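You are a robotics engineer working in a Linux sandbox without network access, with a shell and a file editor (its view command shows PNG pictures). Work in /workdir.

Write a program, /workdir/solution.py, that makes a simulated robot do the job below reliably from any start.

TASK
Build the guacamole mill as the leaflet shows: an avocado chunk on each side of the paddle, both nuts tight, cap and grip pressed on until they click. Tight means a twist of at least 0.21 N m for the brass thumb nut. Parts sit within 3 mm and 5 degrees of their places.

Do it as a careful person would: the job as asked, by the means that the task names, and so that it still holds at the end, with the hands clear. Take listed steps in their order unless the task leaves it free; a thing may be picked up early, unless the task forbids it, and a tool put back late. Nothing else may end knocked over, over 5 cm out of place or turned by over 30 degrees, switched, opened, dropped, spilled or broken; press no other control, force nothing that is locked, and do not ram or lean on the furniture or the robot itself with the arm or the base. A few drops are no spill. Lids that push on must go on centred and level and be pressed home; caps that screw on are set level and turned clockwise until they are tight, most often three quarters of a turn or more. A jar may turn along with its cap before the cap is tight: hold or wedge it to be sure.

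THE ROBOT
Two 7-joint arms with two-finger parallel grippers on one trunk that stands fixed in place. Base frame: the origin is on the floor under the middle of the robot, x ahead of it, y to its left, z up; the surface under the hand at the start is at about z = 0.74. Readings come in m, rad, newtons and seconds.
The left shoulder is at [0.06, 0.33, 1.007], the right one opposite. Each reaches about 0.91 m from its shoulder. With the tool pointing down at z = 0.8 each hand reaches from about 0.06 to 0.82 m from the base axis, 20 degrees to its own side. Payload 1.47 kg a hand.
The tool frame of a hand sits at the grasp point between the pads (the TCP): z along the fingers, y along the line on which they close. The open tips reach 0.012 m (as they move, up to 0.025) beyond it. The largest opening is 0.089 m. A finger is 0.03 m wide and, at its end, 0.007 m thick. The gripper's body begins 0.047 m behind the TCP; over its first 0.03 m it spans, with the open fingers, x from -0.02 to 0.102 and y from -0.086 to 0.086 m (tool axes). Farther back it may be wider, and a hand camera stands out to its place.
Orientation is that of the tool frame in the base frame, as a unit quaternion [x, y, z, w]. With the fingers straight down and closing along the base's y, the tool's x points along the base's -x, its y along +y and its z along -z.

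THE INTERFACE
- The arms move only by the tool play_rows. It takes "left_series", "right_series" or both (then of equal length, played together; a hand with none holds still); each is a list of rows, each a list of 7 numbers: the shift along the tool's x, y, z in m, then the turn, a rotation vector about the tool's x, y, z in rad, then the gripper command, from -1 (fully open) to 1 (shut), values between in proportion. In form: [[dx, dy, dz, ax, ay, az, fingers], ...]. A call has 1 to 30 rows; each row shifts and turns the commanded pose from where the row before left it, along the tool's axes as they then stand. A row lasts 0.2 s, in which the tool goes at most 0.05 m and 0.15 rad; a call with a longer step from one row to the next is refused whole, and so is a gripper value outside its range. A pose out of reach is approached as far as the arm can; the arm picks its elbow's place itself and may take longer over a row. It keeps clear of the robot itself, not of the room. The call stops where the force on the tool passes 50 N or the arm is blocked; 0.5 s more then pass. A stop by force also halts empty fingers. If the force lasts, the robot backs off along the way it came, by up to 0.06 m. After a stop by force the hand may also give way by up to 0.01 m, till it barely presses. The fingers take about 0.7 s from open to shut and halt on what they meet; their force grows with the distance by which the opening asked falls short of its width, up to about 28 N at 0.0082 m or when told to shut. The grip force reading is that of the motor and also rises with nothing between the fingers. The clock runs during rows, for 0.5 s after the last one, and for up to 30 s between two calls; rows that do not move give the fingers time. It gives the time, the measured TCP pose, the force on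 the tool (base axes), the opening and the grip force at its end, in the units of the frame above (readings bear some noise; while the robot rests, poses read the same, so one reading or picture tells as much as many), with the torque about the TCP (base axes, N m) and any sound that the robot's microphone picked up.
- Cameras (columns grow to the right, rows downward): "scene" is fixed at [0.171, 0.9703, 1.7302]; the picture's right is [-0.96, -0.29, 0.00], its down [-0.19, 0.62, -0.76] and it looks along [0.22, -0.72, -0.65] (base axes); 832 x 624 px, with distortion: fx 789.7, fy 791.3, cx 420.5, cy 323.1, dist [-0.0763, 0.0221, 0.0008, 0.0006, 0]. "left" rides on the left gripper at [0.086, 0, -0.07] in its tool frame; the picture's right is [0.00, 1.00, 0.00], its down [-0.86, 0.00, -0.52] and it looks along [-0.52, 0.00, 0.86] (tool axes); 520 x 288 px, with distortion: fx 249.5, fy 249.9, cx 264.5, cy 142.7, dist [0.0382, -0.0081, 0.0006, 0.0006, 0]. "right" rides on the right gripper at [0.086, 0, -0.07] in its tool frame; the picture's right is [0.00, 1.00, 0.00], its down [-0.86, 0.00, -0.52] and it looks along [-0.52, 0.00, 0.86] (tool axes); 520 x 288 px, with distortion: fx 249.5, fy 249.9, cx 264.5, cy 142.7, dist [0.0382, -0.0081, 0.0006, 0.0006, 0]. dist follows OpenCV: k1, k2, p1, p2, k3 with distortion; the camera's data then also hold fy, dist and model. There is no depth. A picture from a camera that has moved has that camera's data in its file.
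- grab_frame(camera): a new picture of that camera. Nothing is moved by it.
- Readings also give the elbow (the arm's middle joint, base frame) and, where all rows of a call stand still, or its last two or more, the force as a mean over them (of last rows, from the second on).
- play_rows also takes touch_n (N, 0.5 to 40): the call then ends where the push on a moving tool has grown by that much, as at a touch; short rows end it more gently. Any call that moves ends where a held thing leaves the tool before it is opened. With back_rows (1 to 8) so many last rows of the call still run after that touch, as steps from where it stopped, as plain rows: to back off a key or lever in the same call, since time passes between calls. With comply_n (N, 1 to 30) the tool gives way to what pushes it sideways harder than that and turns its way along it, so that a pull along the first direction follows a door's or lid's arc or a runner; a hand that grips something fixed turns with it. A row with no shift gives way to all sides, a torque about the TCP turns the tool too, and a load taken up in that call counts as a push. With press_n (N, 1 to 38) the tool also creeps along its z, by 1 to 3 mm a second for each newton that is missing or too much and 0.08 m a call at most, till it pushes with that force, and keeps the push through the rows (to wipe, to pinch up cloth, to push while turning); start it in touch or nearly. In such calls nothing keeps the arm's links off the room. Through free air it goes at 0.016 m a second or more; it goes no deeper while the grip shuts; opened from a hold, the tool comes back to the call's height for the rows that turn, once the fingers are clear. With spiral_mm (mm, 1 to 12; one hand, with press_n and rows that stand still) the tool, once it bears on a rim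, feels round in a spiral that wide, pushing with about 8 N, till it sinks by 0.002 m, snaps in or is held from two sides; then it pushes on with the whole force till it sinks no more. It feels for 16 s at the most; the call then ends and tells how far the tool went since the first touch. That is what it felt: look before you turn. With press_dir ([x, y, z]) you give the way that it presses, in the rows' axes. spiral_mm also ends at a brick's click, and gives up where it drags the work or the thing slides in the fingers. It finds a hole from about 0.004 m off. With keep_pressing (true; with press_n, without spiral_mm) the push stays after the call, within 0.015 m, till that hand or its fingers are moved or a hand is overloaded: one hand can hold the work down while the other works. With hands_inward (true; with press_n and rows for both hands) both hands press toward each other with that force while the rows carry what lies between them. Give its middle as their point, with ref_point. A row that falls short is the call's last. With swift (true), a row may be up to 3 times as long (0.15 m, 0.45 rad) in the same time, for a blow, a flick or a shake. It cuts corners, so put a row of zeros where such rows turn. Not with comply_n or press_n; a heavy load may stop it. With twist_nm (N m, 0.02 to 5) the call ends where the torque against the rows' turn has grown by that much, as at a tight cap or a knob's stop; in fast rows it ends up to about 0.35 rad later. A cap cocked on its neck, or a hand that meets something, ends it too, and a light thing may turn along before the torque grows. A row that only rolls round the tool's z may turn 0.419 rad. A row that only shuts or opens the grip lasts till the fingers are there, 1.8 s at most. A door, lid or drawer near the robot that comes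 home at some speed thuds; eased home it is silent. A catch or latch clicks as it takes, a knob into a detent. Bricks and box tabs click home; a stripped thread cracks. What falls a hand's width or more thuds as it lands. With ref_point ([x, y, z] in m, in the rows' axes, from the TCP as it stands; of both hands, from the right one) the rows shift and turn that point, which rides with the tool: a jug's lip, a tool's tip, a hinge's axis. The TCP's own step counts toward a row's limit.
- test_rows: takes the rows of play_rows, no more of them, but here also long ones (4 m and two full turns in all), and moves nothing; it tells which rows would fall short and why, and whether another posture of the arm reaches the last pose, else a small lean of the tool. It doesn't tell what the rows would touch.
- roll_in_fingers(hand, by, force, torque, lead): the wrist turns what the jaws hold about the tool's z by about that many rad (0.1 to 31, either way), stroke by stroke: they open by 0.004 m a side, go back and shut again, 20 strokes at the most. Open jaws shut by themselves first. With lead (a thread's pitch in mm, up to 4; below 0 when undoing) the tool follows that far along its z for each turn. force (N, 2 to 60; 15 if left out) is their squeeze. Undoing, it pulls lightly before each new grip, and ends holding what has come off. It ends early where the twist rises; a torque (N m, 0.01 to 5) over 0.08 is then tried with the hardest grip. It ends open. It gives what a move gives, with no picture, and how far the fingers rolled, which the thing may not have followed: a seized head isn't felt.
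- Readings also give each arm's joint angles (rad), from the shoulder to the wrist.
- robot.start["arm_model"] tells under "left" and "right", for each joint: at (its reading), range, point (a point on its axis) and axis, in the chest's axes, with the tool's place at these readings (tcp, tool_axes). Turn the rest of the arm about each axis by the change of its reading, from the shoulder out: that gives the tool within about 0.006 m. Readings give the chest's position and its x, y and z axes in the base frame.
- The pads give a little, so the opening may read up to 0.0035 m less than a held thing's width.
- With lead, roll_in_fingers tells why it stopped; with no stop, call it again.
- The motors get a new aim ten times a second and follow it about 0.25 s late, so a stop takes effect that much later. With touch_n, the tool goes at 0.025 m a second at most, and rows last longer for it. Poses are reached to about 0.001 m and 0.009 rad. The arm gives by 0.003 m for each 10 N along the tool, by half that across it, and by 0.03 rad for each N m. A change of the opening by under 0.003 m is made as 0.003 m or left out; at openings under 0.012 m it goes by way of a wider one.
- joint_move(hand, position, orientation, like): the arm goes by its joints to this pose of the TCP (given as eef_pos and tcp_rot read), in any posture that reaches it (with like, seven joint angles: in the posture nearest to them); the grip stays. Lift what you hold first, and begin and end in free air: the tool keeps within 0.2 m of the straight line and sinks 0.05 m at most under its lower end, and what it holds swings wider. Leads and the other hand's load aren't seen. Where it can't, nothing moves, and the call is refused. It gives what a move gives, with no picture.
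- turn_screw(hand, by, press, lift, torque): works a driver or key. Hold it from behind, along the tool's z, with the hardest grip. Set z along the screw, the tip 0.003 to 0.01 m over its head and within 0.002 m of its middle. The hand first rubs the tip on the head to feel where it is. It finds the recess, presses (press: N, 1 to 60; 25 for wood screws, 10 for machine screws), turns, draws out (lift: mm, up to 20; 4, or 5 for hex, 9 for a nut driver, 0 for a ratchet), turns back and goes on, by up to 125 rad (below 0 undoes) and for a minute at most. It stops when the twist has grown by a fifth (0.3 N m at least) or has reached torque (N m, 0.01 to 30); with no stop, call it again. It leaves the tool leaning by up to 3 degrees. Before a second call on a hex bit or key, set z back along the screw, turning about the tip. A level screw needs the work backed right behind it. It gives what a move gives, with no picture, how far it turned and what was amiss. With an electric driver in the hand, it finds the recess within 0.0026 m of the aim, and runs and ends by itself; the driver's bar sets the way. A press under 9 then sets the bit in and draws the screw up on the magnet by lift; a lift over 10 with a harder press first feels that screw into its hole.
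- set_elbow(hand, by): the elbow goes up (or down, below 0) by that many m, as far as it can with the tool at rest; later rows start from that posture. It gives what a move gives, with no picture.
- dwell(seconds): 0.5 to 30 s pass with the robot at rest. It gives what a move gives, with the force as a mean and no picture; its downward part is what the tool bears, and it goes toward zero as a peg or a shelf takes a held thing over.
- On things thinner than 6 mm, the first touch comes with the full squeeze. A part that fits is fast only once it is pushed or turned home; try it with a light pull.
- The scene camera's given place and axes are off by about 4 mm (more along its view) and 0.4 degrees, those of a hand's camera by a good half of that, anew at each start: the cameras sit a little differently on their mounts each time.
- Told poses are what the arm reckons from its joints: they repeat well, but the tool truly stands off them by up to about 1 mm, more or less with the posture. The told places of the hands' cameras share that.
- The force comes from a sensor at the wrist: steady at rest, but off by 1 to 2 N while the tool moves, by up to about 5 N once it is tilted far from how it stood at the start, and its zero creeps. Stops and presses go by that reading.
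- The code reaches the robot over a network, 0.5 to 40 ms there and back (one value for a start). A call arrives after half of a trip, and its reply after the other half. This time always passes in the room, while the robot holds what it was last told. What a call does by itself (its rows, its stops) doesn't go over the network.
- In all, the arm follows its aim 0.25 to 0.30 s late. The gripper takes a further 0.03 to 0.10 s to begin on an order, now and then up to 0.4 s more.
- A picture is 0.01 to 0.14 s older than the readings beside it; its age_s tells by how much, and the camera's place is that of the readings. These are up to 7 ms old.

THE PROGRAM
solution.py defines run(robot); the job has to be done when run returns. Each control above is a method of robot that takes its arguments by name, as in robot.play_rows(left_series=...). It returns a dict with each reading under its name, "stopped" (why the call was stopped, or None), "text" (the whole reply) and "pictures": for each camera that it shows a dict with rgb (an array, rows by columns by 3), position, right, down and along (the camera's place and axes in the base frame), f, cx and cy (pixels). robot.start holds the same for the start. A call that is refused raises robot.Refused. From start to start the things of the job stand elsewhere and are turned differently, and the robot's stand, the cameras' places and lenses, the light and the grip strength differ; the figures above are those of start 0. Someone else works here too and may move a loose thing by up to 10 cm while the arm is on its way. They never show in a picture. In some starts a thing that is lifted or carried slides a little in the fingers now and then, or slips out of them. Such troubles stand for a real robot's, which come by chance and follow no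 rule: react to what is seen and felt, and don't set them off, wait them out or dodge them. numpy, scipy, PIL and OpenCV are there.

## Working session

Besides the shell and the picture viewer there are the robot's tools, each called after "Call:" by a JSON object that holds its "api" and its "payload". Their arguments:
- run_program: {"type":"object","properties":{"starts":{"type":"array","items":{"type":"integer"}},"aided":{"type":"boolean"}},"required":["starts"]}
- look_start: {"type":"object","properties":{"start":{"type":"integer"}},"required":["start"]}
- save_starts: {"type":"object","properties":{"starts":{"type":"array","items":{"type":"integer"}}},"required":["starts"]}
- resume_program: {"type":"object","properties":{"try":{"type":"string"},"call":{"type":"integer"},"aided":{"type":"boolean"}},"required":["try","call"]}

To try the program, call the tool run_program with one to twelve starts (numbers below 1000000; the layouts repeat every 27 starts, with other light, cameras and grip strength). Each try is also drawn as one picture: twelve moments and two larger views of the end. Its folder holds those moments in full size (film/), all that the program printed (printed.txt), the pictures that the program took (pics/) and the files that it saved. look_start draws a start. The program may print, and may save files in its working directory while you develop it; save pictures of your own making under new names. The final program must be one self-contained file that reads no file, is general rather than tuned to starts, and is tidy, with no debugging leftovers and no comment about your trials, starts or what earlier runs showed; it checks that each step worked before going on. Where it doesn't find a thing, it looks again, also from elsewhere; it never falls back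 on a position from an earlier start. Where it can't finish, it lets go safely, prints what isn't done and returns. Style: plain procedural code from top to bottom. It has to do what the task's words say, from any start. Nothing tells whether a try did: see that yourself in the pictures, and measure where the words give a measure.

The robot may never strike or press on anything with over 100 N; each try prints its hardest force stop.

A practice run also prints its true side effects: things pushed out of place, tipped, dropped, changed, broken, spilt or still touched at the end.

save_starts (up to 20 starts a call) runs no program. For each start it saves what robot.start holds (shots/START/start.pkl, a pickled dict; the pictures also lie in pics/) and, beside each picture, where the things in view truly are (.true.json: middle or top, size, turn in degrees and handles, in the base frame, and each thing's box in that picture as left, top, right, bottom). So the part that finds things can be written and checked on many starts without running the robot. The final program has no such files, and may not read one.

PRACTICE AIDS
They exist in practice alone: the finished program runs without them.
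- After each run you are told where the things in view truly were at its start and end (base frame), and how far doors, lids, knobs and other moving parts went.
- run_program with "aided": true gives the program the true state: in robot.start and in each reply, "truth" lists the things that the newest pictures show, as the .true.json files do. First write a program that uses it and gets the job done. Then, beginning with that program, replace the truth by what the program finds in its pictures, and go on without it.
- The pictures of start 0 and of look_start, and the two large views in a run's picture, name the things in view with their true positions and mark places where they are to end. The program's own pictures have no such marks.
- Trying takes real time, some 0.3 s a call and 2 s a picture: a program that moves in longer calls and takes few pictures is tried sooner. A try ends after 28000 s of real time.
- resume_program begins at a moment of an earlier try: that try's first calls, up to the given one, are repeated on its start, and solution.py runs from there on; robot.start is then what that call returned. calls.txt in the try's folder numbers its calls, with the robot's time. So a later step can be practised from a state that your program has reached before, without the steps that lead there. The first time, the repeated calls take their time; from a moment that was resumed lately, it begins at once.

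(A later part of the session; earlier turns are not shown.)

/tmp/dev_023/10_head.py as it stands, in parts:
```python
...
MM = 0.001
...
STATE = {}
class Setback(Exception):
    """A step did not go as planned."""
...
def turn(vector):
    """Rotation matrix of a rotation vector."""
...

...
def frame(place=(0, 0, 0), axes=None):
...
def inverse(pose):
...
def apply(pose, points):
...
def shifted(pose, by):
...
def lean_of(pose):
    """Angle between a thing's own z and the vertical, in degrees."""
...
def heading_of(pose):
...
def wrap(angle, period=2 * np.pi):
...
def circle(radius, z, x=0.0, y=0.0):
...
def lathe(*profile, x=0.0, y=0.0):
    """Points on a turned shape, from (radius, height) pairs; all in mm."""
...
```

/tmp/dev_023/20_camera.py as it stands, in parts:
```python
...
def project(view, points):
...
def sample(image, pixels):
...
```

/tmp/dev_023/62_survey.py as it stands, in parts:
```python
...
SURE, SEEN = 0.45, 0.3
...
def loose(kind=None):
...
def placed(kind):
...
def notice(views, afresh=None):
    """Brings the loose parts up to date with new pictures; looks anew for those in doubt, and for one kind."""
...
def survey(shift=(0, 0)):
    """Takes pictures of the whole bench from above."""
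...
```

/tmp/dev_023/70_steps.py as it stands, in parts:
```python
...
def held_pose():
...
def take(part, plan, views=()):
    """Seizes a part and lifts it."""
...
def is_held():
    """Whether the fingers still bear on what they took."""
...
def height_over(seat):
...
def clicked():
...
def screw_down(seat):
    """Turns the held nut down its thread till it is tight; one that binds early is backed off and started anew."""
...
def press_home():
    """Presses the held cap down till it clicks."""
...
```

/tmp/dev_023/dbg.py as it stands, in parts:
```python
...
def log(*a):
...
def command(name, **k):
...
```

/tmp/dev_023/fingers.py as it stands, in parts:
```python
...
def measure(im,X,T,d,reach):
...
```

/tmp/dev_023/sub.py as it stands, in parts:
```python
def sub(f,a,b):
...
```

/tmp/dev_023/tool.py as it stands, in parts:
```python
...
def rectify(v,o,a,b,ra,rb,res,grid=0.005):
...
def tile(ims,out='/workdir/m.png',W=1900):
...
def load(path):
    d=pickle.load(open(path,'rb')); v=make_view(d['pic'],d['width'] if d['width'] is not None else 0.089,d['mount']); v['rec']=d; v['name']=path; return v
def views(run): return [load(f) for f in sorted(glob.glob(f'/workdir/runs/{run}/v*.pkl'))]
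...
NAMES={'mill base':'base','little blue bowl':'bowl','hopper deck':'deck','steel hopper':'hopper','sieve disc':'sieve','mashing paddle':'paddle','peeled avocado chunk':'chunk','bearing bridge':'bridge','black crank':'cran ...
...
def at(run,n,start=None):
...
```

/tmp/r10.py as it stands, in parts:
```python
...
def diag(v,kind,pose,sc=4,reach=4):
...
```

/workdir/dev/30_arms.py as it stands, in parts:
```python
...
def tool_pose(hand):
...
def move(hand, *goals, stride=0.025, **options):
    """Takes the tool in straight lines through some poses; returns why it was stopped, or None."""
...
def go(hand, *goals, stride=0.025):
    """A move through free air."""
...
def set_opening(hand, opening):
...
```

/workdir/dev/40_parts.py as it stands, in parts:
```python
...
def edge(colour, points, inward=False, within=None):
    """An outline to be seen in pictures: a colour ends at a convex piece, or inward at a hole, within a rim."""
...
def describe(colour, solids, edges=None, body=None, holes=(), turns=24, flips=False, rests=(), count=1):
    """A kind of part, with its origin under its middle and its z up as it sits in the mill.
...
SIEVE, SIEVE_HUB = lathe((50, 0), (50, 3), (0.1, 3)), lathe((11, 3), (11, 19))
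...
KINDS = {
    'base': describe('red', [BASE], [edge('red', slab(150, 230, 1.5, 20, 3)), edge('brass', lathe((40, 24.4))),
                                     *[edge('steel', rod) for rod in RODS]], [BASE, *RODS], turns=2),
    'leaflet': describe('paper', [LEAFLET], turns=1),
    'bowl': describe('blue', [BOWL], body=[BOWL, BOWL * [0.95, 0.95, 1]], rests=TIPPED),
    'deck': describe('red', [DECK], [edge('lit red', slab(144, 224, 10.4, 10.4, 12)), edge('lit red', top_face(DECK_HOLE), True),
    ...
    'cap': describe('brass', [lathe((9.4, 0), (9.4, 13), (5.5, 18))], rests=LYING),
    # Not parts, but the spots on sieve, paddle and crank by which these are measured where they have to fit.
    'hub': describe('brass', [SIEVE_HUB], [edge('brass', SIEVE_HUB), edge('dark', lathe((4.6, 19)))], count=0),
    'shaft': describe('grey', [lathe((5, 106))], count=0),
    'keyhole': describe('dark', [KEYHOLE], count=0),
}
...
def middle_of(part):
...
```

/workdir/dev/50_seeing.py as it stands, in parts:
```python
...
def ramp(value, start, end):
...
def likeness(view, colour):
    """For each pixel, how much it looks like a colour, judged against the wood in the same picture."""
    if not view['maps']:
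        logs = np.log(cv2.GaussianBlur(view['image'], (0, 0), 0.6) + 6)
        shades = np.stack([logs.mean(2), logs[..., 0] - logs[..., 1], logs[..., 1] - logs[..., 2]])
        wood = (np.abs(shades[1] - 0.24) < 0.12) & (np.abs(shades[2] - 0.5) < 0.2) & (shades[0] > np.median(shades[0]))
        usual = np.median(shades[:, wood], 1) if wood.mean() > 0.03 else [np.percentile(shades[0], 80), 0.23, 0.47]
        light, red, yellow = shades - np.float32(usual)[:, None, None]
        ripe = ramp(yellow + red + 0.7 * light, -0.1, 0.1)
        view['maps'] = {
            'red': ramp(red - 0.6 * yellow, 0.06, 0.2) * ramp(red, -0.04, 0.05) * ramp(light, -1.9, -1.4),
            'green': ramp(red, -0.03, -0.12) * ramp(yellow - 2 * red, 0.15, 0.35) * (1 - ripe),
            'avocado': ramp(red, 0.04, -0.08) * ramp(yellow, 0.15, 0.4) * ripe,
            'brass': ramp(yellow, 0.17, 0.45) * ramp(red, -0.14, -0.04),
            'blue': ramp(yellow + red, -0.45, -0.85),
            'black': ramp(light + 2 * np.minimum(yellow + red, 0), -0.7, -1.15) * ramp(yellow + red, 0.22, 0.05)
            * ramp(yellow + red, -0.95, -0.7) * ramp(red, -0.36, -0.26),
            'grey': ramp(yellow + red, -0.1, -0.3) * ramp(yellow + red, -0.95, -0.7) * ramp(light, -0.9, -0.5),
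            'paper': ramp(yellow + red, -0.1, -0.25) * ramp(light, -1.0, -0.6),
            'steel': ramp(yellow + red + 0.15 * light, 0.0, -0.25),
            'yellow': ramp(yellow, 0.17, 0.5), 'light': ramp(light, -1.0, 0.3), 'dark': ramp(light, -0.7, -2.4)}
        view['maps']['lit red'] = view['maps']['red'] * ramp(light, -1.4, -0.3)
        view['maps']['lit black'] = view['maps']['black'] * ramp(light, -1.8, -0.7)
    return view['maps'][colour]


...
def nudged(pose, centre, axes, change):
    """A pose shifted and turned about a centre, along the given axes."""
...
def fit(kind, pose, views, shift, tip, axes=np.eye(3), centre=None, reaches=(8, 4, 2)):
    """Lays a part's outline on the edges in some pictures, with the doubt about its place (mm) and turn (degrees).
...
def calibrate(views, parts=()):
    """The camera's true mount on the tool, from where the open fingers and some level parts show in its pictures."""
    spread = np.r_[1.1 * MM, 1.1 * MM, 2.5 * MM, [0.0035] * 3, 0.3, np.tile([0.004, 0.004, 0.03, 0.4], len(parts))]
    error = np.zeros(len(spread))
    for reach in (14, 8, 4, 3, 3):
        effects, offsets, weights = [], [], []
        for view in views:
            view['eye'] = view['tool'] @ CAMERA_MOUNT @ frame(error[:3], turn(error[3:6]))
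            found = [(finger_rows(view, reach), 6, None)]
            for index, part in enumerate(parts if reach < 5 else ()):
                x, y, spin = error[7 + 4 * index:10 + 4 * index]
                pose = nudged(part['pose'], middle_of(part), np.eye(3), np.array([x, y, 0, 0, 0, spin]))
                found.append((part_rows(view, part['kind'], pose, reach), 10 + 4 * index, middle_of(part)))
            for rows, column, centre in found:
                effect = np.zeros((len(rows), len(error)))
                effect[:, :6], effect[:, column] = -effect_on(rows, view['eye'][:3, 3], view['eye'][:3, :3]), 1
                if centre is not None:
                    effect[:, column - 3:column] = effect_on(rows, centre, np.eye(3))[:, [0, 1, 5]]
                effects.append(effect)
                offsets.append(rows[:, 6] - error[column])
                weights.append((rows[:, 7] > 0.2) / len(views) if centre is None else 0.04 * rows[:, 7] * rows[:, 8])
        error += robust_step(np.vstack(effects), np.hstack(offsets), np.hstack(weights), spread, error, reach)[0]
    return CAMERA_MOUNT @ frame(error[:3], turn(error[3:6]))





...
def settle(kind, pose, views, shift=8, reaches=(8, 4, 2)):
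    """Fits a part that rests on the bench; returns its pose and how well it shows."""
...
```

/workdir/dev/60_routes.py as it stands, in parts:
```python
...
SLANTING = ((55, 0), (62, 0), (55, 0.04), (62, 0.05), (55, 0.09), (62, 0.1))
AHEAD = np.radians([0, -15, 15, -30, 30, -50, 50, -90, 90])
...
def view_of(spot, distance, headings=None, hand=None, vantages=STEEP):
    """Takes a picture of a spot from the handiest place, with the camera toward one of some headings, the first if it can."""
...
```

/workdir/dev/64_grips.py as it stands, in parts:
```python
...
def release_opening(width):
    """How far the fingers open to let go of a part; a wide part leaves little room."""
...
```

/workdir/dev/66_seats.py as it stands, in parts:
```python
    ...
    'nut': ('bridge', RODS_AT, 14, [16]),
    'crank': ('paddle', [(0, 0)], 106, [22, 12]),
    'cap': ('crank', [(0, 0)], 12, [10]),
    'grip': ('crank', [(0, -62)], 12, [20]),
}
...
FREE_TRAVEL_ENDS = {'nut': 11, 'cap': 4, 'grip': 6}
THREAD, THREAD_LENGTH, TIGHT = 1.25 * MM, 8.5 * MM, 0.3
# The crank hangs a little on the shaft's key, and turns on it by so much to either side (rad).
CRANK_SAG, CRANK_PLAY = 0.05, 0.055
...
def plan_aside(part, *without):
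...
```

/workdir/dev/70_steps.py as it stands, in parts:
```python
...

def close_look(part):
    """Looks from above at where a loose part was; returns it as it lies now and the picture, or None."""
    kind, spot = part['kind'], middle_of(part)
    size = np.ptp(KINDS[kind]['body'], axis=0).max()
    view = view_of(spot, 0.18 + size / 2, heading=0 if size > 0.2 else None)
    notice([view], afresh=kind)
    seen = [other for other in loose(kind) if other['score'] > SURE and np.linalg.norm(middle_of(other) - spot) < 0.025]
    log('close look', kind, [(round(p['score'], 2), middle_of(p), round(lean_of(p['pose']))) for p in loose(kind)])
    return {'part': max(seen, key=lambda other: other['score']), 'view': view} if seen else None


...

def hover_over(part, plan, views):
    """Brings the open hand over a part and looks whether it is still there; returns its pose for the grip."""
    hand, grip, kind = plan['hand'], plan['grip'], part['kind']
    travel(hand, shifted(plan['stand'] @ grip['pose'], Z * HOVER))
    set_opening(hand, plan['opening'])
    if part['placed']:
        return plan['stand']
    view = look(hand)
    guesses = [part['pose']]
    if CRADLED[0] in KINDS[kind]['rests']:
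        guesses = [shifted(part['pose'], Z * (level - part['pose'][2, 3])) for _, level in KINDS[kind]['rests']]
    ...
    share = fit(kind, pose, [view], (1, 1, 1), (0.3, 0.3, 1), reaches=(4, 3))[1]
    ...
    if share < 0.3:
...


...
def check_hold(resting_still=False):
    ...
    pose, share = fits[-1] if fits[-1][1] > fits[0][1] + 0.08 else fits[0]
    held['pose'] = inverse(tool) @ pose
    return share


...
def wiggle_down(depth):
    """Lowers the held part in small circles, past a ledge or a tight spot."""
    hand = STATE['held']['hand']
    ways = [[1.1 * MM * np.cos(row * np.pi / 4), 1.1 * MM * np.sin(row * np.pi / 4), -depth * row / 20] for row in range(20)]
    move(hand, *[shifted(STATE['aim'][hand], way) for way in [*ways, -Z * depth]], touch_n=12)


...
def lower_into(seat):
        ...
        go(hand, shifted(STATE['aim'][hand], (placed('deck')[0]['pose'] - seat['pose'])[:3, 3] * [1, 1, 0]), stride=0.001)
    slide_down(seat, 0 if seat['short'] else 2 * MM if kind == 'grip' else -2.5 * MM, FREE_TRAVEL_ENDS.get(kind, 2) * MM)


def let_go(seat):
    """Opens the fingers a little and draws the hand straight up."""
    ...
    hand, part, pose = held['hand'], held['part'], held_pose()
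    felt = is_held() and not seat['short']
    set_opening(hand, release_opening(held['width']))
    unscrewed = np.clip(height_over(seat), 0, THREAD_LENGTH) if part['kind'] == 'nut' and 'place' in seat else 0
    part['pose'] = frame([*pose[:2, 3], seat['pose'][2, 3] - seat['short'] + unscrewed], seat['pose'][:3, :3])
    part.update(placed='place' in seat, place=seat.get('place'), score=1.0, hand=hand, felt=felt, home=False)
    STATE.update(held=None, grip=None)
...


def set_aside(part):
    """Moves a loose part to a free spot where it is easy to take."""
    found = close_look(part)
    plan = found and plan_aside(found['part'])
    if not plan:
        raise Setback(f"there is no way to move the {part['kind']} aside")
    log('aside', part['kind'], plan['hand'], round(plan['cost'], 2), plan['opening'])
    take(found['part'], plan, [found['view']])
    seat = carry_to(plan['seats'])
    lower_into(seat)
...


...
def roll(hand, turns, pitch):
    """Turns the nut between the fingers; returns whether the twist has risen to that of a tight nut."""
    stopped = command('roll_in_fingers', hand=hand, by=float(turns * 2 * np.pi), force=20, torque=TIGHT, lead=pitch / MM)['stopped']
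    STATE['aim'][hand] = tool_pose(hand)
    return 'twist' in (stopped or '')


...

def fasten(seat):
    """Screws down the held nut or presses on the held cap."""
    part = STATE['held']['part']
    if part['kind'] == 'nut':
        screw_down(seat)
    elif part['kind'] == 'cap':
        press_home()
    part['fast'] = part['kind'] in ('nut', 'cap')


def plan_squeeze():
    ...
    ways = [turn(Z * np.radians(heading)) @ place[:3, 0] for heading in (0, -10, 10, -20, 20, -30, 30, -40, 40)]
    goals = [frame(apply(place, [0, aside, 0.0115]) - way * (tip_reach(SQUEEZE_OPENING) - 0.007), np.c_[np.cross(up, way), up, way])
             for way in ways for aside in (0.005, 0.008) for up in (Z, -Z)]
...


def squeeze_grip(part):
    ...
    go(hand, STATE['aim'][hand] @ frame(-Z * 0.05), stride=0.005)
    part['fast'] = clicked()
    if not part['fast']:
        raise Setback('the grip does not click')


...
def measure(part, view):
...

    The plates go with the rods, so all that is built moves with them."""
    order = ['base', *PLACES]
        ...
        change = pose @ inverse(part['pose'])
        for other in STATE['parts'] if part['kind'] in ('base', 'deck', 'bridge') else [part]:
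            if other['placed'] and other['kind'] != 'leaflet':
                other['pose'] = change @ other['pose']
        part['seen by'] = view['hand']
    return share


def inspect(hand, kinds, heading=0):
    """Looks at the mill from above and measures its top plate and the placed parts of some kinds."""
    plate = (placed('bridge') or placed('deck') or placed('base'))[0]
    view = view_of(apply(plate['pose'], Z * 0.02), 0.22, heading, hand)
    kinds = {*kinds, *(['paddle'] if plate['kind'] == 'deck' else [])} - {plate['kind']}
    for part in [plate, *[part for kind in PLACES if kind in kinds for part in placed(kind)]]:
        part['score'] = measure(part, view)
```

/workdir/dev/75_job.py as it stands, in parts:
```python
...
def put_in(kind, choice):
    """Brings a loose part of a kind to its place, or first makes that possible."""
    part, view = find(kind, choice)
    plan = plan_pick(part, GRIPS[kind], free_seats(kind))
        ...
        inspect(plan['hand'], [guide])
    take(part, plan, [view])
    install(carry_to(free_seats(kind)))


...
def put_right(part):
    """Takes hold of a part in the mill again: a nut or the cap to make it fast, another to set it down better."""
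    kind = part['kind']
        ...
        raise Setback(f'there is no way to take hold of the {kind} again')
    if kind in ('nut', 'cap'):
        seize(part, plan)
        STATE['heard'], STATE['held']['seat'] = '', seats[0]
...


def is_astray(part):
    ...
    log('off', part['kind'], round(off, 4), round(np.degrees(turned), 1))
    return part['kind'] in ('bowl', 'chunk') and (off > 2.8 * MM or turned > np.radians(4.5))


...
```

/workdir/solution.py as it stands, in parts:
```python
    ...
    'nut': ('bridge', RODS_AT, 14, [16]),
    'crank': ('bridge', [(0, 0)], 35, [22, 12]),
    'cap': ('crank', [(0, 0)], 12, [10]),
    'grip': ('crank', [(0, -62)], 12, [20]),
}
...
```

```bash
cd /workdir; cat > /tmp/e2.py <<'E'
exec(open('/workdir/dev/sub.py').read())
sub('40_parts.py', """    # Not parts, but the spots on sieve, paddle and crank by which these are measured where they have to fit.
    'hub': describe('brass', [SIEVE_HUB], [edge('brass', SIEVE_HUB), edge('dark', lathe((4.6, 19)))], count=0),
    'shaft': describe('grey', [lathe((5, 106))], count=0),
""", """    # Not a part, but the spot by which the held crank is measured.
""")
sub('50_seeing.py', """        ripe = ramp(yellow + red + 0.7 * light, -0.1, 0.1)
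""", """        ripe = ramp(yellow + red + 0.7 * light, -0.1, 0.1)
        glare = ramp(view['image'][..., 1], 195, 220) * ramp(light, 0.15, 0.3) * ramp(yellow, -0.44, -0.36)
""")
sub('50_seeing.py', """'brass': ramp(yellow, 0.17, 0.45) * ramp(red, -0.14, -0.04),""", """'brass': np.maximum(ramp(yellow, 0.17, 0.45) * ramp(red, -0.14, -0.04), glare),""")
sub('66_seats.py', """    'crank': ('paddle', [(0, 0)], 106, [22, 12]),
    'cap': ('crank', [(0, 0)], 12, [10]),
""", """    'crank': ('bridge', [(0, 0)], 35, [22, 12]),
    'cap': ('bridge', [(0, 0)], 47, [10]),
""")
sub('66_seats.py', "THREAD, THREAD_LENGTH, TIGHT = 1.25 * MM, 8.5 * MM, 0.3", "THREAD, TIGHT = 1.25 * MM, 0.3")

s = open('/workdir/dev/70_steps.py').read()
a, b = s.index('def close_look'), s.index('def hover_over')
s = s[:a] + '''def seen_at(kind, spot, views):
    """The loose part of a kind that some new pictures show at a spot, or None."""
    notice(views, afresh=kind)
    log('close look', kind, [(round(p['score'], 2), middle_of(p), round(lean_of(p['pose']))) for p in loose(kind)])
    seen = [part for part in loose(kind) if part['score'] > SURE and np.linalg.norm(middle_of(part) - spot) < 0.025]
    return max(seen, key=lambda part: part['score'], default=None)


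def find_hole(part, views):
    """Turns a lying cap or grip end for end if the last picture shows its hole at the other end than was thought."""
    kind, view, height = part['kind'], views[-1], KINDS[part['kind']]['height']
    top_shows = (view['eye'][:3, 3] - middle_of(part)) @ part['pose'][:3, 2] > 0
    face = np.vstack([circle(share * {'cap': 0.005, 'grip': 0.0075}[kind], height * top_shows) for share in (0.2, 0.45, 0.75, 1)])
    dark, bright = np.percentile(sample(view['image'].mean(2), project(view, apply(part['pose'], face))[None]), [10, 75])
    log('hole', kind, 'top shows', top_shows, round(dark / bright, 2), round(bright))
    if (dark < 0.55 * bright) == top_shows:
        part['pose'] = settle(kind, part['pose'] @ frame(Z * height, turn(X * np.pi)), views, 3, (5, 3, 2))[0]


def close_look(part):
    """Looks from close by at where a loose part was; returns it as it lies now, or None, and the pictures.

    A picture from above does not tell which way round a nut or a lying cap or grip is, so these get a second one."""
    kind, spot = part['kind'], middle_of(part)
    size = np.ptp(KINDS[kind]['body'], axis=0).max()
    views = [view_of(spot, 0.18 + size / 2, AHEAD if size > 0.2 else None)]
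    part = seen_at(kind, spot, views)
    if part and (kind == 'nut' or kind in ('cap', 'grip') and lean_of(part['pose']) > 45):
        turns = np.radians(np.arange(90, 450, 30) if kind == 'nut' else np.add.outer([0, -15, 15, -30, 30], [0, 180]).ravel())
        views.append(view_of(middle_of(part), 0.18, np.arctan2(*part['pose'][1::-1, 2]) + turns, vantages=SLANTING))
        part = seen_at(kind, spot, views)
        if part and kind != 'nut':
            find_hole(part, views)
    return part, views


def find(kind, choice=0):
    """Finds a loose part of a kind, if need be by looking over the whole bench again; returns it and some pictures."""
    for shift in (None, (0, 0), (0.06, 0.07), (-0.04, -0.08)):
        if shift:
            notice(survey(shift), afresh=kind)
        for _ in range(3):
            known = sorted([part for part in loose(kind) if part['score'] > SURE], key=lambda part: lean_of(part['pose']))
            part, views = close_look(known[choice % len(known)]) if known else (None, [])
            if part:
                return part, views
    raise Setback(f'no {kind} is to be seen')


''' + s[b:]
open('/workdir/dev/70_steps.py', 'w').write(s)
f = '70_steps.py'
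sub(f, """    held['pose'] = inverse(tool) @ pose
    return share
""", """    if kind == 'crank':
        pose = fit('keyhole', pose, [view], (1, 1, 0.01), (0.01, 0.01, 0.01), reaches=(4, 3, 2))[0]
    held['pose'] = inverse(tool) @ pose
    return share
""")
sub(f, '''    """Lowers the held part in small circles, past a ledge or a tight spot."""
    hand = STATE['held']['hand']
    ways = [[1.1 * MM * np.cos(row * np.pi / 4), 1.1 * MM * np.sin(row * np.pi / 4), -depth * row / 20] for row in range(20)]
    move(hand, *[shifted(STATE['aim'][hand], way) for way in [*ways, -Z * depth]], touch_n=12)
''', '''    """Lowers the held part in small circles, past a ledge or a tight spot; the crank also turns to and fro for its key."""
    hand, twist = STATE['held']['hand'], 0.1 * (STATE['held']['part']['kind'] == 'crank')
    changes = [[1.1 * MM * np.cos(row * np.pi / 4), 1.1 * MM * np.sin(row * np.pi / 4), -depth * row / 20,
                0, 0, twist * np.sin(row * np.pi / 5)] for row in range(20)] + [[0, 0, -depth, 0, 0, 0]]
    move(hand, *[nudged(STATE['aim'][hand], held_pose()[:3, 3], np.eye(3), change) for change in changes], touch_n=12)
''')
sub(f, """FREE_TRAVEL_ENDS.get(kind, 2) * MM)
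""", """FREE_TRAVEL_ENDS.get(kind, 2) * MM)
    if kind == 'nut' and height_over(seat) < 3 * MM:
        raise Setback('the nut slides down the rod without taking its thread')
""")
sub(f, """    felt = is_held() and not seat['short']
    set_opening(hand, release_opening(held['width']))
    unscrewed = np.clip(height_over(seat), 0, THREAD_LENGTH) if part['kind'] == 'nut' and 'place' in seat else 0
    part['pose'] = frame([*pose[:2, 3], seat['pose'][2, 3] - seat['short'] + unscrewed], seat['pose'][:3, :3])
""", """    felt = is_held() and not seat['short'] and part['kind'] not in FREE_TRAVEL_ENDS
    set_opening(hand, release_opening(held['width']))
    sag = turn(X * CRANK_SAG * (part['kind'] == 'crank' and 'place' in seat))
    part['pose'] = frame([*pose[:2, 3], seat['pose'][2, 3] - seat['short']], seat['pose'][:3, :3] @ sag)
""")
sub(f, """    found = close_look(part)
    plan = found and plan_aside(found['part'])
    if not plan:
        raise Setback(f"there is no way to move the {part['kind']} aside")
    log('aside', part['kind'], plan['hand'], round(plan['cost'], 2), plan['opening'])
    take(found['part'], plan, [found['view']])
""", """    found, views = close_look(part)
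    plan = found and plan_aside(found)
    if not plan:
        raise Setback(f"there is no way to move the {part['kind']} aside")
    log('aside', part['kind'], plan['hand'], round(plan['cost'], 2), plan['opening'])
    take(found, plan, views)
""")
sub(f, """    stopped = command('roll_in_fingers', hand=hand, by=float(turns * 2 * np.pi), force=20, torque=TIGHT, lead=pitch / MM)['stopped']
    STATE['aim'][hand] = tool_pose(hand)
    return 'twist' in (stopped or '')
""", """    reply = command('roll_in_fingers', hand=hand, by=float(turns * 2 * np.pi), force=20, torque=TIGHT, lead=pitch / MM)
    STATE['aim'][hand], stopped = tool_pose(hand), reply['stopped'] or ''
    if 'nothing' in stopped:
        raise Setback('the nut is not between the fingers')
    return 'twist' in stopped
""")
sub(f, '''def fasten(seat):
    """Screws down the held nut or presses on the held cap."""
    part = STATE['held']['part']
    if part['kind'] == 'nut':
        screw_down(seat)
    elif part['kind'] == 'cap':
        press_home()
    part['fast'] = part['kind'] in ('nut', 'cap')
''', '''def straighten(seat):
    """Turns the held crank to and fro through its play, which brings it and the paddle in line with the bridge."""
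    hand, pose = STATE['held']['hand'], held_pose()
    heading = wrap(heading_of(placed('bridge')[0]['pose']), np.pi)
    off = heading - heading_of(pose)
    go(hand, *[nudged(STATE['aim'][hand], pose[:3, 3], np.eye(3), [0, 0, 0, 0, 0, off + side * np.copysign(CRANK_PLAY, off)])
               for side in (1, -1, 0)], stride=0.001)
    seat['pose'][:3, :3] = placed('paddle')[0]['pose'][:3, :3] = turn(Z * heading)


def fasten(seat):
    """Screws down the held nut, straightens the held crank or presses on the held cap."""
    part = STATE['held']['part']
    if part['kind'] == 'nut':
        screw_down(seat)
    elif part['kind'] == 'crank':
        straighten(seat)
    elif part['kind'] == 'cap':
        press_home()
    part['fast'] = part['kind'] == 'nut' or clicked()
''')
sub(f, "[0, aside, 0.0115]", "[0, aside, 0.014]")
sub(f, """    part['fast'] = clicked()
    if not part['fast']:""", """    part['fast'], placed('crank')[0]['home'] = clicked(), False
    if not part['fast']:""")
sub(f, '''    The plates go with the rods, so all that is built moves with them."""''', '''    The plates go with the rods, so all that is built moves with them; cap and grip move with the crank."""''')
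sub(f, """        for other in STATE['parts'] if part['kind'] in ('base', 'deck', 'bridge') else [part]:
            if other['placed'] and other['kind'] != 'leaflet':
                other['pose'] = change @ other['pose']
""", """        along = order if part['kind'] in ('base', 'deck', 'bridge') else order[-2:] if part['kind'] == 'crank' else ()
        for other in STATE['parts']:
            if other is part or other['placed'] and other['kind'] in along:
                other['pose'] = change @ other['pose']
""")
sub(f, '''    """Looks at the mill from above and measures its top plate and the placed parts of some kinds."""
    plate = (placed('bridge') or placed('deck') or placed('base'))[0]
    view = view_of(apply(plate['pose'], Z * 0.02), 0.22, heading, hand)
    kinds = {*kinds, *(['paddle'] if plate['kind'] == 'deck' else [])} - {plate['kind']}
''', '''    """Looks at the mill from above; measures its top plate, the paddle or the crank, and the placed parts of some kinds."""
    plate = (placed('bridge') or placed('deck') or placed('base'))[0]
    view = view_of(apply(plate['pose'], Z * 0.02), 0.22, heading + AHEAD, hand)
    kinds = {*kinds, 'crank' if plate['kind'] == 'bridge' else 'paddle'} - {plate['kind']}
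''')
f = '75_job.py'
sub(f, "    part, view = find(kind, choice)", "    part, views = find(kind, choice)")
sub(f, "    take(part, plan, [view])", "    take(part, plan, views)")
sub(f, '''a nut or the cap to make it fast, another to set it down better."""''', '''a nut, the crank or the cap to work it there, another to set it down better."""''')
sub(f, "    if kind in ('nut', 'cap'):\n        seize", "    if kind in ('nut', 'crank', 'cap'):\n        seize")
sub(f, """    return part['kind'] in ('bowl', 'chunk') and (off > 2.8 * MM or turned > np.radians(4.5))
""", """    most_off, most_turned = {'bowl': (2.8, 9), 'paddle': (9, 3), 'chunk': (4, 8), 'crank': (9, 2.5)}.get(part['kind'], (99, 99))
    return off > most_off * MM or turned > np.radians(most_turned)
""")
E
python3 /tmp/e2.py; sed -i 's/np.array(\[x, y, 0, 0, 0, spin\])/[x, y, 0, 0, 0, spin]/' dev/50_seeing.py; dev/build.sh dev/dbg.py; grep -n "def nudged" -A5 dev/50_seeing.py
```

```text
1915 solution.py
79:def nudged(pose, centre, axes, change):
80-    """A pose shifted and turned about a centre, along the given axes."""
81-    spin = turn(axes @ change[3:6])
82-    return frame(centre + spin @ (pose[:3, 3] - centre) + axes @ change[:3], spin @ pose[:3, :3])
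83-
84-
```

```bash
cd /workdir; sed -i "s/v\['rec'\]=d; v\['name'\]=path; return v/v['rec']=d; v['name']=path; v['hand']=d['hand']; return v/" dev/tool.py; cat > /tmp/q4.py <<'E'
exec(open('/workdir/dev/tool.py').read())
for run,n in (('021_start6',580),('023_start65',701),('023_start65',727),('022_start6',638),('022_start6',662)):
    for sag in (0,0.03,0.05,0.07):
        v=at(run,n); T={NAMES[t['name']]:t for t in v['rec']['truth'] if t['name'] in NAMES}
        b=placed('bridge')[0]; measure(b,v)
        c=placed('crank')[0]; c['pose']=frame([*b['pose'][:2,3],c['pose'][2,3]],turn(Z*heading_of(c['pose']))@turn(X*sag))
        s=measure(c,v); print(run,n,sag,round(s,2),((c['pose']-b['pose'])[:2,3]*1000).round(1),round(np.degrees(heading_of(c['pose'])),1),T.get('crank',{}).get('yaw'),T.get('crank',{}).get('tilt'),[round(measure(p,v),2) for p in placed('nut')])
E
python3 /tmp/q4.py; (python3 dev/plantest.py 18 14 > /tmp/pt1.txt 2>&1 &  python3 dev/plantest.py 26 5 > /tmp/pt2.txt 2>&1; wait; cat /tmp/pt1.txt /tmp/pt2.txt)
```

```text
021_start6 580 0 0.51 [ 0.  -2.8] -0.7 -90.0 5 [np.float64(0.57), np.float64(0.7)]
021_start6 580 0.03 0.52 [ 0.  -2.4] -0.7 -90.0 5 [np.float64(0.57), np.float64(0.68)]
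021_start6 580 0.05 0.57 [ 0.  -2.1] -0.7 -90.0 5 [np.float64(0.57), np.float64(0.67)]
021_start6 580 0.07 0.59 [ 0.  -1.7] -0.7 -90.0 5 [np.float64(0.57), np.float64(0.67)]
023_start65 701 0 0.48 [-1.4 -1. ] 5.6 -84.0 7 [np.float64(0.54), np.float64(0.63)]
023_start65 701 0.03 0.5 [-1.4 -0.4] 5.7 -84.0 7 [np.float64(0.54), np.float64(0.65)]
023_start65 701 0.05 0.52 [-1.5 -0.1] 5.8 -84.0 7 [np.float64(0.54), np.float64(0.62)]
023_start65 701 0.07 0.56 [-1.5  0.2] 5.9 -84.0 7 [np.float64(0.54), np.float64(0.62)]
023_start65 727 0 0.48 [-0.9 -1.3] 7.2 -82.0 4 [np.float64(0.6), np.float64(0.61)]
023_start65 727 0.03 0.55 [-1.  -0.1] 7.7 -82.0 4 [np.float64(0.6), np.float64(0.62)]
023_start65 727 0.05 0.54 [-1.  0.] 7.8 -82.0 4 [np.float64(0.6), np.float64(0.62)]
023_start65 727 0.07 0.53 [-1. -0.] 7.8 -82.0 4 [np.float64(0.6), np.float64(0.62)]
022_start6 638 0 0.59 [-0.3 -3.3] -1.1 -91.0 3 [np.float64(0.57), np.float64(1.0)]
022_start6 638 0.03 0.59 [-0.3 -2.9] -1.0 -91.0 3 [np.float64(0.57), np.float64(1.0)]
022_start6 638 0.05 0.59 [-0.4 -2.7] -0.9 -91.0 3 [np.float64(0.57), np.float64(1.0)]
022_start6 638 0.07 0.58 [-0.3 -2.4] -0.9 -91.0 3 [np.float64(0.57), np.float64(1.0)]
022_start6 662 0 0.71 [-0.8 -3. ] -0.5 -90.0 3 [np.float64(0.57), 0.0]
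022_start6 662 0.03 0.71 [-0.9 -2.7] -0.5 -90.0 3 [np.float64(0.57), 0.0]
022_start6 662 0.05 0.69 [-0.9 -2.5] -0.5 -90.0 3 [np.float64(0.57), 0.0]
022_start6 662 0.07 0.7 [-0.8 -2.3] -0.5 -90.0 3 [np.float64(0.57), 0.0]
18 86s  long s>[-209  -49] lon:r1.3 long s>[-209  -49] lon:r2.8 bow:r0.9 bridge>[ -39 -259] dec:l3.5 hop:l0.8 sie:r3.6 pad:r0.4 chu:r7.1 chu:r10.9 sho:r2.4 sho:r4.4 bri:r0.8 nut:r2.1 nut:r5.5 cra:r0.9
14 49s  lon:r1.3 lon:r3.5 bow:r0.9 bridge>[ 180 -399] dec:l1.1 hop:l0.8 sie:l2.6 pad:r0.5 chu:r5.7 chu:r6.2 sho:r1.0 sho:r1.0 bri:r1.0 nut:r2.2 nut:NOASIDE nut:NOASIDE nut:NOPLAN cra:r0.9
26 60s  lon:r1.3 lon:r2.7 bow:r0.9 bridge>[  70 -490] dec:l1.2 hop:l0.8 sie:l2.6 pad:r0.5 short >[  50 -219] chu:r6.3 chu:r7.8 sho:r1.0 sho:r2.4 bri:r2.7 nut:r2.7 nut:NOASIDE nut:NOASIDE nut:NOPLAN cra:r0.9
5 39s  lon:r1.3 lon:r1.3 bow:r1.0 bridge>[ 180 -399] dec:l1.2 hop:l0.8 sie:l2.6 pad:r0.5 chu:r5.7 chu:r6.2 sho:r1.0 sho:r2.4 bri:r1.0 nut:r2.0 cra:r0.8
```

```bash
cd /workdir; cat > /tmp/q5.py <<'E'
exec(open('/workdir/dev/tool.py').read())
for run,n in (('021_start6',554),('021_start6',580),('022_start6',638),('022_start6',662),('023_start65',535),('023_start65',701),('023_start65',727)):
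    v=at(run,n); print(run,n,v['eye'][:3,3])
    for t in v['rec']['truth']:
        if NAMES.get(t['name']) in ('bridge','paddle','crank','cap','grip','base') and t['centre'][2]>0.8: print('    ',NAMES[t['name']],t['centre'],t['yaw'],t['tilt'],t.get('size'))
ims=[]
for run,n in (('021_start6',554),('021_start6',580),('022_start6',662),('023_start65',535),('023_start65',701),('023_start65',727)):
    v=at(run,n); b=placed('bridge')[0]; measure(b,v)
    ims.append(rectify(v,apply(b['pose'],Z*0.047),-Y,X,(-0.03,0.1),(-0.025,0.025),0.00015))
tile(ims,W=1800)
E
python3 /tmp/q5.py
```

```text
021_start6 554 [ 0.4593 -0.1516  1.1597]
     base [0.459, -0.153, 0.852] -90.0 0 [0.23, 0.15, 0.199]
     paddle [0.459, -0.153, 0.914] -90.0 0 [0.094, 0.022, 0.128]
     bridge [0.459, -0.153, 0.928] 90.0 0 [0.22, 0.03, 0.014]
021_start6 580 [ 0.4598 -0.1511  1.1594]
     base [0.459, -0.153, 0.852] -90.0 0 [0.23, 0.15, 0.199]
     paddle [0.459, -0.153, 0.914] -90.0 0 [0.094, 0.022, 0.128]
     bridge [0.459, -0.153, 0.928] 90.0 0 [0.22, 0.03, 0.014]
     crank [0.459, -0.185, 0.969] -90.0 5 [0.088, 0.024, 0.032]
022_start6 638 [ 0.4598 -0.151   1.1599]
     base [0.459, -0.153, 0.852] -90.0 0 [0.23, 0.15, 0.199]
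     bridge [0.459, -0.153, 0.928] 90.0 0 [0.22, 0.03, 0.014]
     crank [0.459, -0.185, 0.971] -91.0 3 [0.088, 0.024, 0.032]
     cap [0.459, -0.154, 0.977] 66.0 1 [0.019, 0.019, 0.018]
     grip [0.458, -0.217, 0.984] -34.0 3 [0.026, 0.026, 0.035]
022_start6 662 [ 0.4596 -0.1514  1.1601]
     base [0.459, -0.153, 0.852] -90.0 0 [0.23, 0.15, 0.199]
     bridge [0.459, -0.153, 0.928] 90.0 0 [0.22, 0.03, 0.014]
     crank [0.458, -0.185, 0.97] -90.0 3 [0.088, 0.024, 0.032]
     cap [0.458, -0.154, 0.977] 67.0 1 [0.019, 0.019, 0.018]
     grip [0.457, -0.217, 0.983] -33.0 3 [0.026, 0.026, 0.035]
023_start65 535 [ 0.5079 -0.0583  1.1642]
     base [0.509, -0.06, 0.852] -89.0 0 [0.23, 0.15, 0.199]
     paddle [0.509, -0.062, 0.914] -89.0 0 [0.094, 0.022, 0.128]
     bridge [0.509, -0.061, 0.928] 91.0 0 [0.22, 0.03, 0.014]
023_start65 701 [ 0.5078 -0.061   1.1647]
     base [0.509, -0.06, 0.852] -89.0 0 [0.23, 0.15, 0.199]
     paddle [0.509, -0.061, 0.914] -84.0 2 [0.094, 0.022, 0.128]
     bridge [0.509, -0.061, 0.928] 91.0 0 [0.22, 0.03, 0.014]
     crank [0.511, -0.095, 0.968] -84.0 7 [0.088, 0.024, 0.032]
023_start65 727 [ 0.5078 -0.0601  1.1644]
     base [0.509, -0.06, 0.852] -89.0 0 [0.23, 0.15, 0.199]
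     paddle [0.509, -0.061, 0.914] -84.0 2 [0.094, 0.022, 0.128]
     bridge [0.509, -0.061, 0.928] 91.0 0 [0.22, 0.03, 0.014]
     crank [0.513, -0.095, 0.97] -82.0 4 [0.088, 0.024, 0.032]
```

View /workdir/m.png

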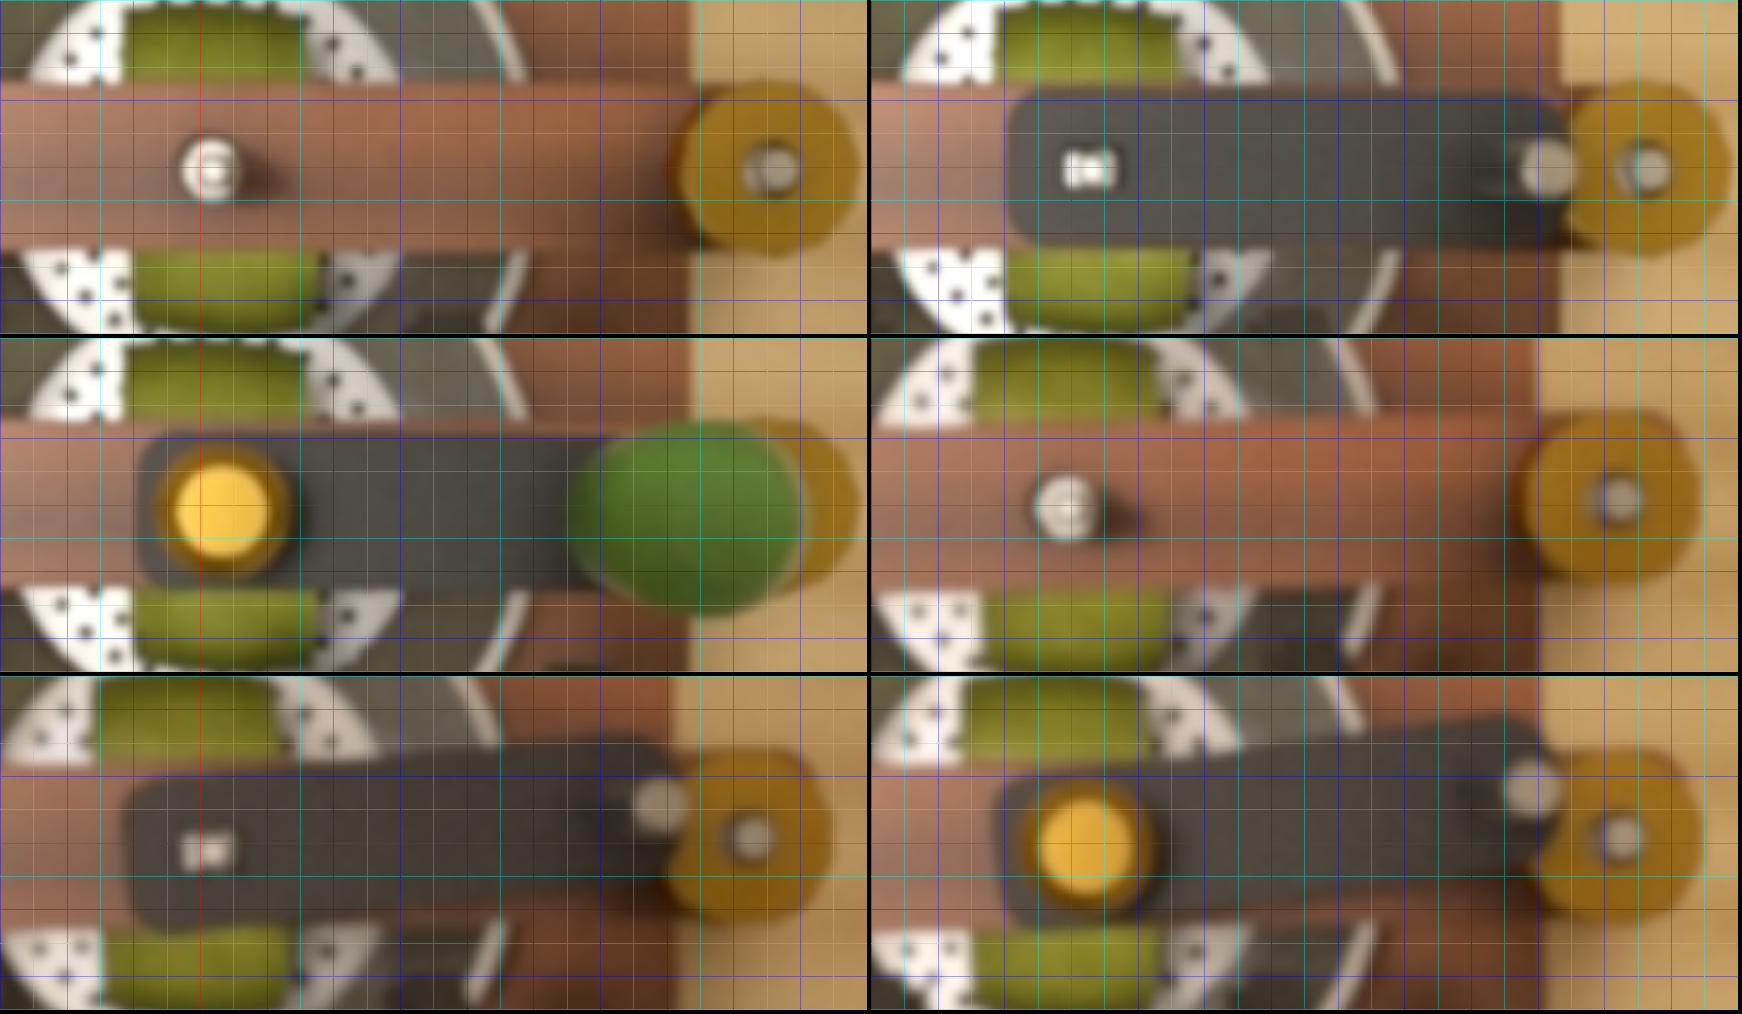

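```bash
cd /workdir; cat > /tmp/q6.py <<'E'
exec(open('/workdir/dev/tool.py').read())
exec(open('/tmp/r10.py').read().split("if __name__")[0].split('\n',1)[1])
for c in ('grey','steel','paper','light'):
    KINDS['s'+c]=describe(c,[lathe((4.8,106))],count=0)
ims=[]
for run in ('017_start6','018_start6','019_start6','020_start6','021_start6','023_start57','023_start65','023_start68'):
  for f in sorted(glob.glob(f'/workdir/runs/{run}/v*.pkl')):
    d=pickle.load(open(f,'rb')); H=d.get('held')
    if not d['truth'] or not d.get('parts') or H: continue
    v=at(run,int(f[-7:-4])); T={NAMES[t['name']]:t for t in d['truth'] if t['name'] in NAMES}; tag=run[:3]+run[-2:]+' '+f[-7:-4]
    if not placed('base') or v['eye'][2,2]>-0.95 or np.linalg.norm(v['eye'][:2,3]-STATE['bench'][:2,3])>0.05: continue
    if placed('bridge') and not placed('crank') and 'paddle' in T:
        measure(placed('bridge')[0],v); b=placed('bridge')[0]['pose']; t=np.array(T['paddle']['centre'][:2]); o=''
        pose=shifted(b,-Z*0.071)
        for c in ('grey','steel','paper','light'):
            p,s=fit('s'+c,pose,[v],(2,2,0.01),(0.01,)*3,reaches=(5,3,2)); o+='  %s %.2f %s'%(c,s,((p[:2,3]-t)*1000).round(1))
        print(tag,len(placed('nut')),'bridge',((b[:2,3]-T['bridge']['centre'][:2])*1000).round(1),o)
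        ims.append(cv2.resize(diag(v,'sgrey',p,8),(220,220)))
tile(ims,W=1800)
E
python3 /tmp/q6.py
```

```text
019t6 429 0 bridge [ 0.6 -0.2]   grey 0.79 [0.6 1.1]  steel 0.00 [ 0.6 -0.2]  paper 0.54 [1.3 1.1]  light 1.00 [ 0.1 -0.4]
020t6 481 1 bridge [-0.3 -0.6]   grey 0.78 [0.1 0.9]  steel 0.00 [ 0.7 -0.6]  paper 0.58 [2.1 0.1]  light 1.00 [ 0.1 -0.2]
020t6 524 2 bridge [-0.4  0.3]   grey 0.88 [-0.   0.9]  steel 0.00 [0.6 0.3]  paper 0.59 [1.8 0.3]  light 1.00 [-0.  -0.6]
021t6 539 2 bridge [0.2 1.8]   grey 0.72 [0.8 1.8]  steel 0.00 [1.2 1.8]  paper 0.42 [2.5 0.7]  light 1.00 [ 0.5 -0.1]
021t6 554 2 bridge [0.3 2.1]   grey 0.56 [0.2 2.3]  steel 0.00 [0.3 2.1]  paper 0.51 [0.9 2. ]  light 0.92 [-0.2  0.3]
02365 441 0 bridge [-0.5  0.3]   grey 0.83 [-0.3  0.7]  steel 0.00 [-0.5  1.3]  paper 0.58 [-0.4  0.8]  light 0.99 [-0.3  0.7]
02365 448 0 bridge [0.2 0.6]   grey 0.72 [-0.2  2.4]  steel 0.00 [0.2 1.6]  paper 0.40 [0.2 1.6]  light 0.98 [0.3 1.1]
02365 478 1 bridge [0.1 0.6]   grey 0.63 [0.1 0.4]  steel 0.00 [0.1 0.6]  paper 0.40 [0.  0.5]  light 0.98 [0.1 0.2]
02365 535 2 bridge [ 0.4 -0.3]   grey 0.48 [0.9 3.3]  steel 0.00 [0.4 0.7]  paper 0.59 [1.1 3.1]  light 0.90 [-0.   1.3]
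02365 653 2 bridge [ 0.6 -0.4]   grey 0.43 [0.3 0.4]  steel 0.00 [ 0.6 -1.4]  paper 0.50 [1.6 0.7]  light 0.73 [-0.1 -0.8]
02368 602 0 bridge [-1.   0.3]   grey 0.83 [-2.1  1.6]  steel 0.00 [-2.   0.3]  paper 0.79 [-2.9  1.1]  light 1.00 [-1.7  0.5]
02368 645 1 bridge [-0.5 -0.7]   grey 0.55 [-1.2  0. ]  steel 0.00 [-1.5 -0.7]  paper 0.75 [-1.9  0.1]  light 0.98 [-1.1 -0.3]
02368 715 2 bridge [-1.   0.4]   grey 0.69 [-1.7  0.1]  steel 0.00 [-2.   0.4]  paper 0.81 [-3.   0.3]  light 1.00 [-1.5 -0.2]
02368 727 2 bridge [-0.1  1.1]   grey 0.93 [-1.5  1.1]  steel 0.00 [-1.1  1.1]  paper 0.80 [-1.5  1.1]  light 0.98 [-0.7 -0.3]
02368 738 2 bridge [-0.4  1.2]   grey 0.98 [-1.6  1.4]  steel 0.00 [-1.4  1.2]  paper 0.66 [-1.3  1.1]  light 0.98 [-0.9  0.3]
02368 749 2 bridge [-0.3  1.1]   grey 0.90 [-1.4  1.5]  steel 0.00 [-1.3  1.1]  paper 0.75 [-2.2  0.9]  light 0.98 [-0.9  0.5]
02368 760 2 bridge [-1.1  0.2]   grey 0.75 [-2.1 -0.1]  steel 0.00 [-2.1 -0.8]  paper 0.77 [-2.8 -0.1]  light 0.99 [-1.6 -0.6]
02368 771 2 bridge [-0.4  0.5]   grey 0.78 [-1.  -0.3]  steel 0.00 [-1.4 -0.5]  paper 0.64 [-1.1 -0.2]  light 0.99 [-1.  -0.4]
```

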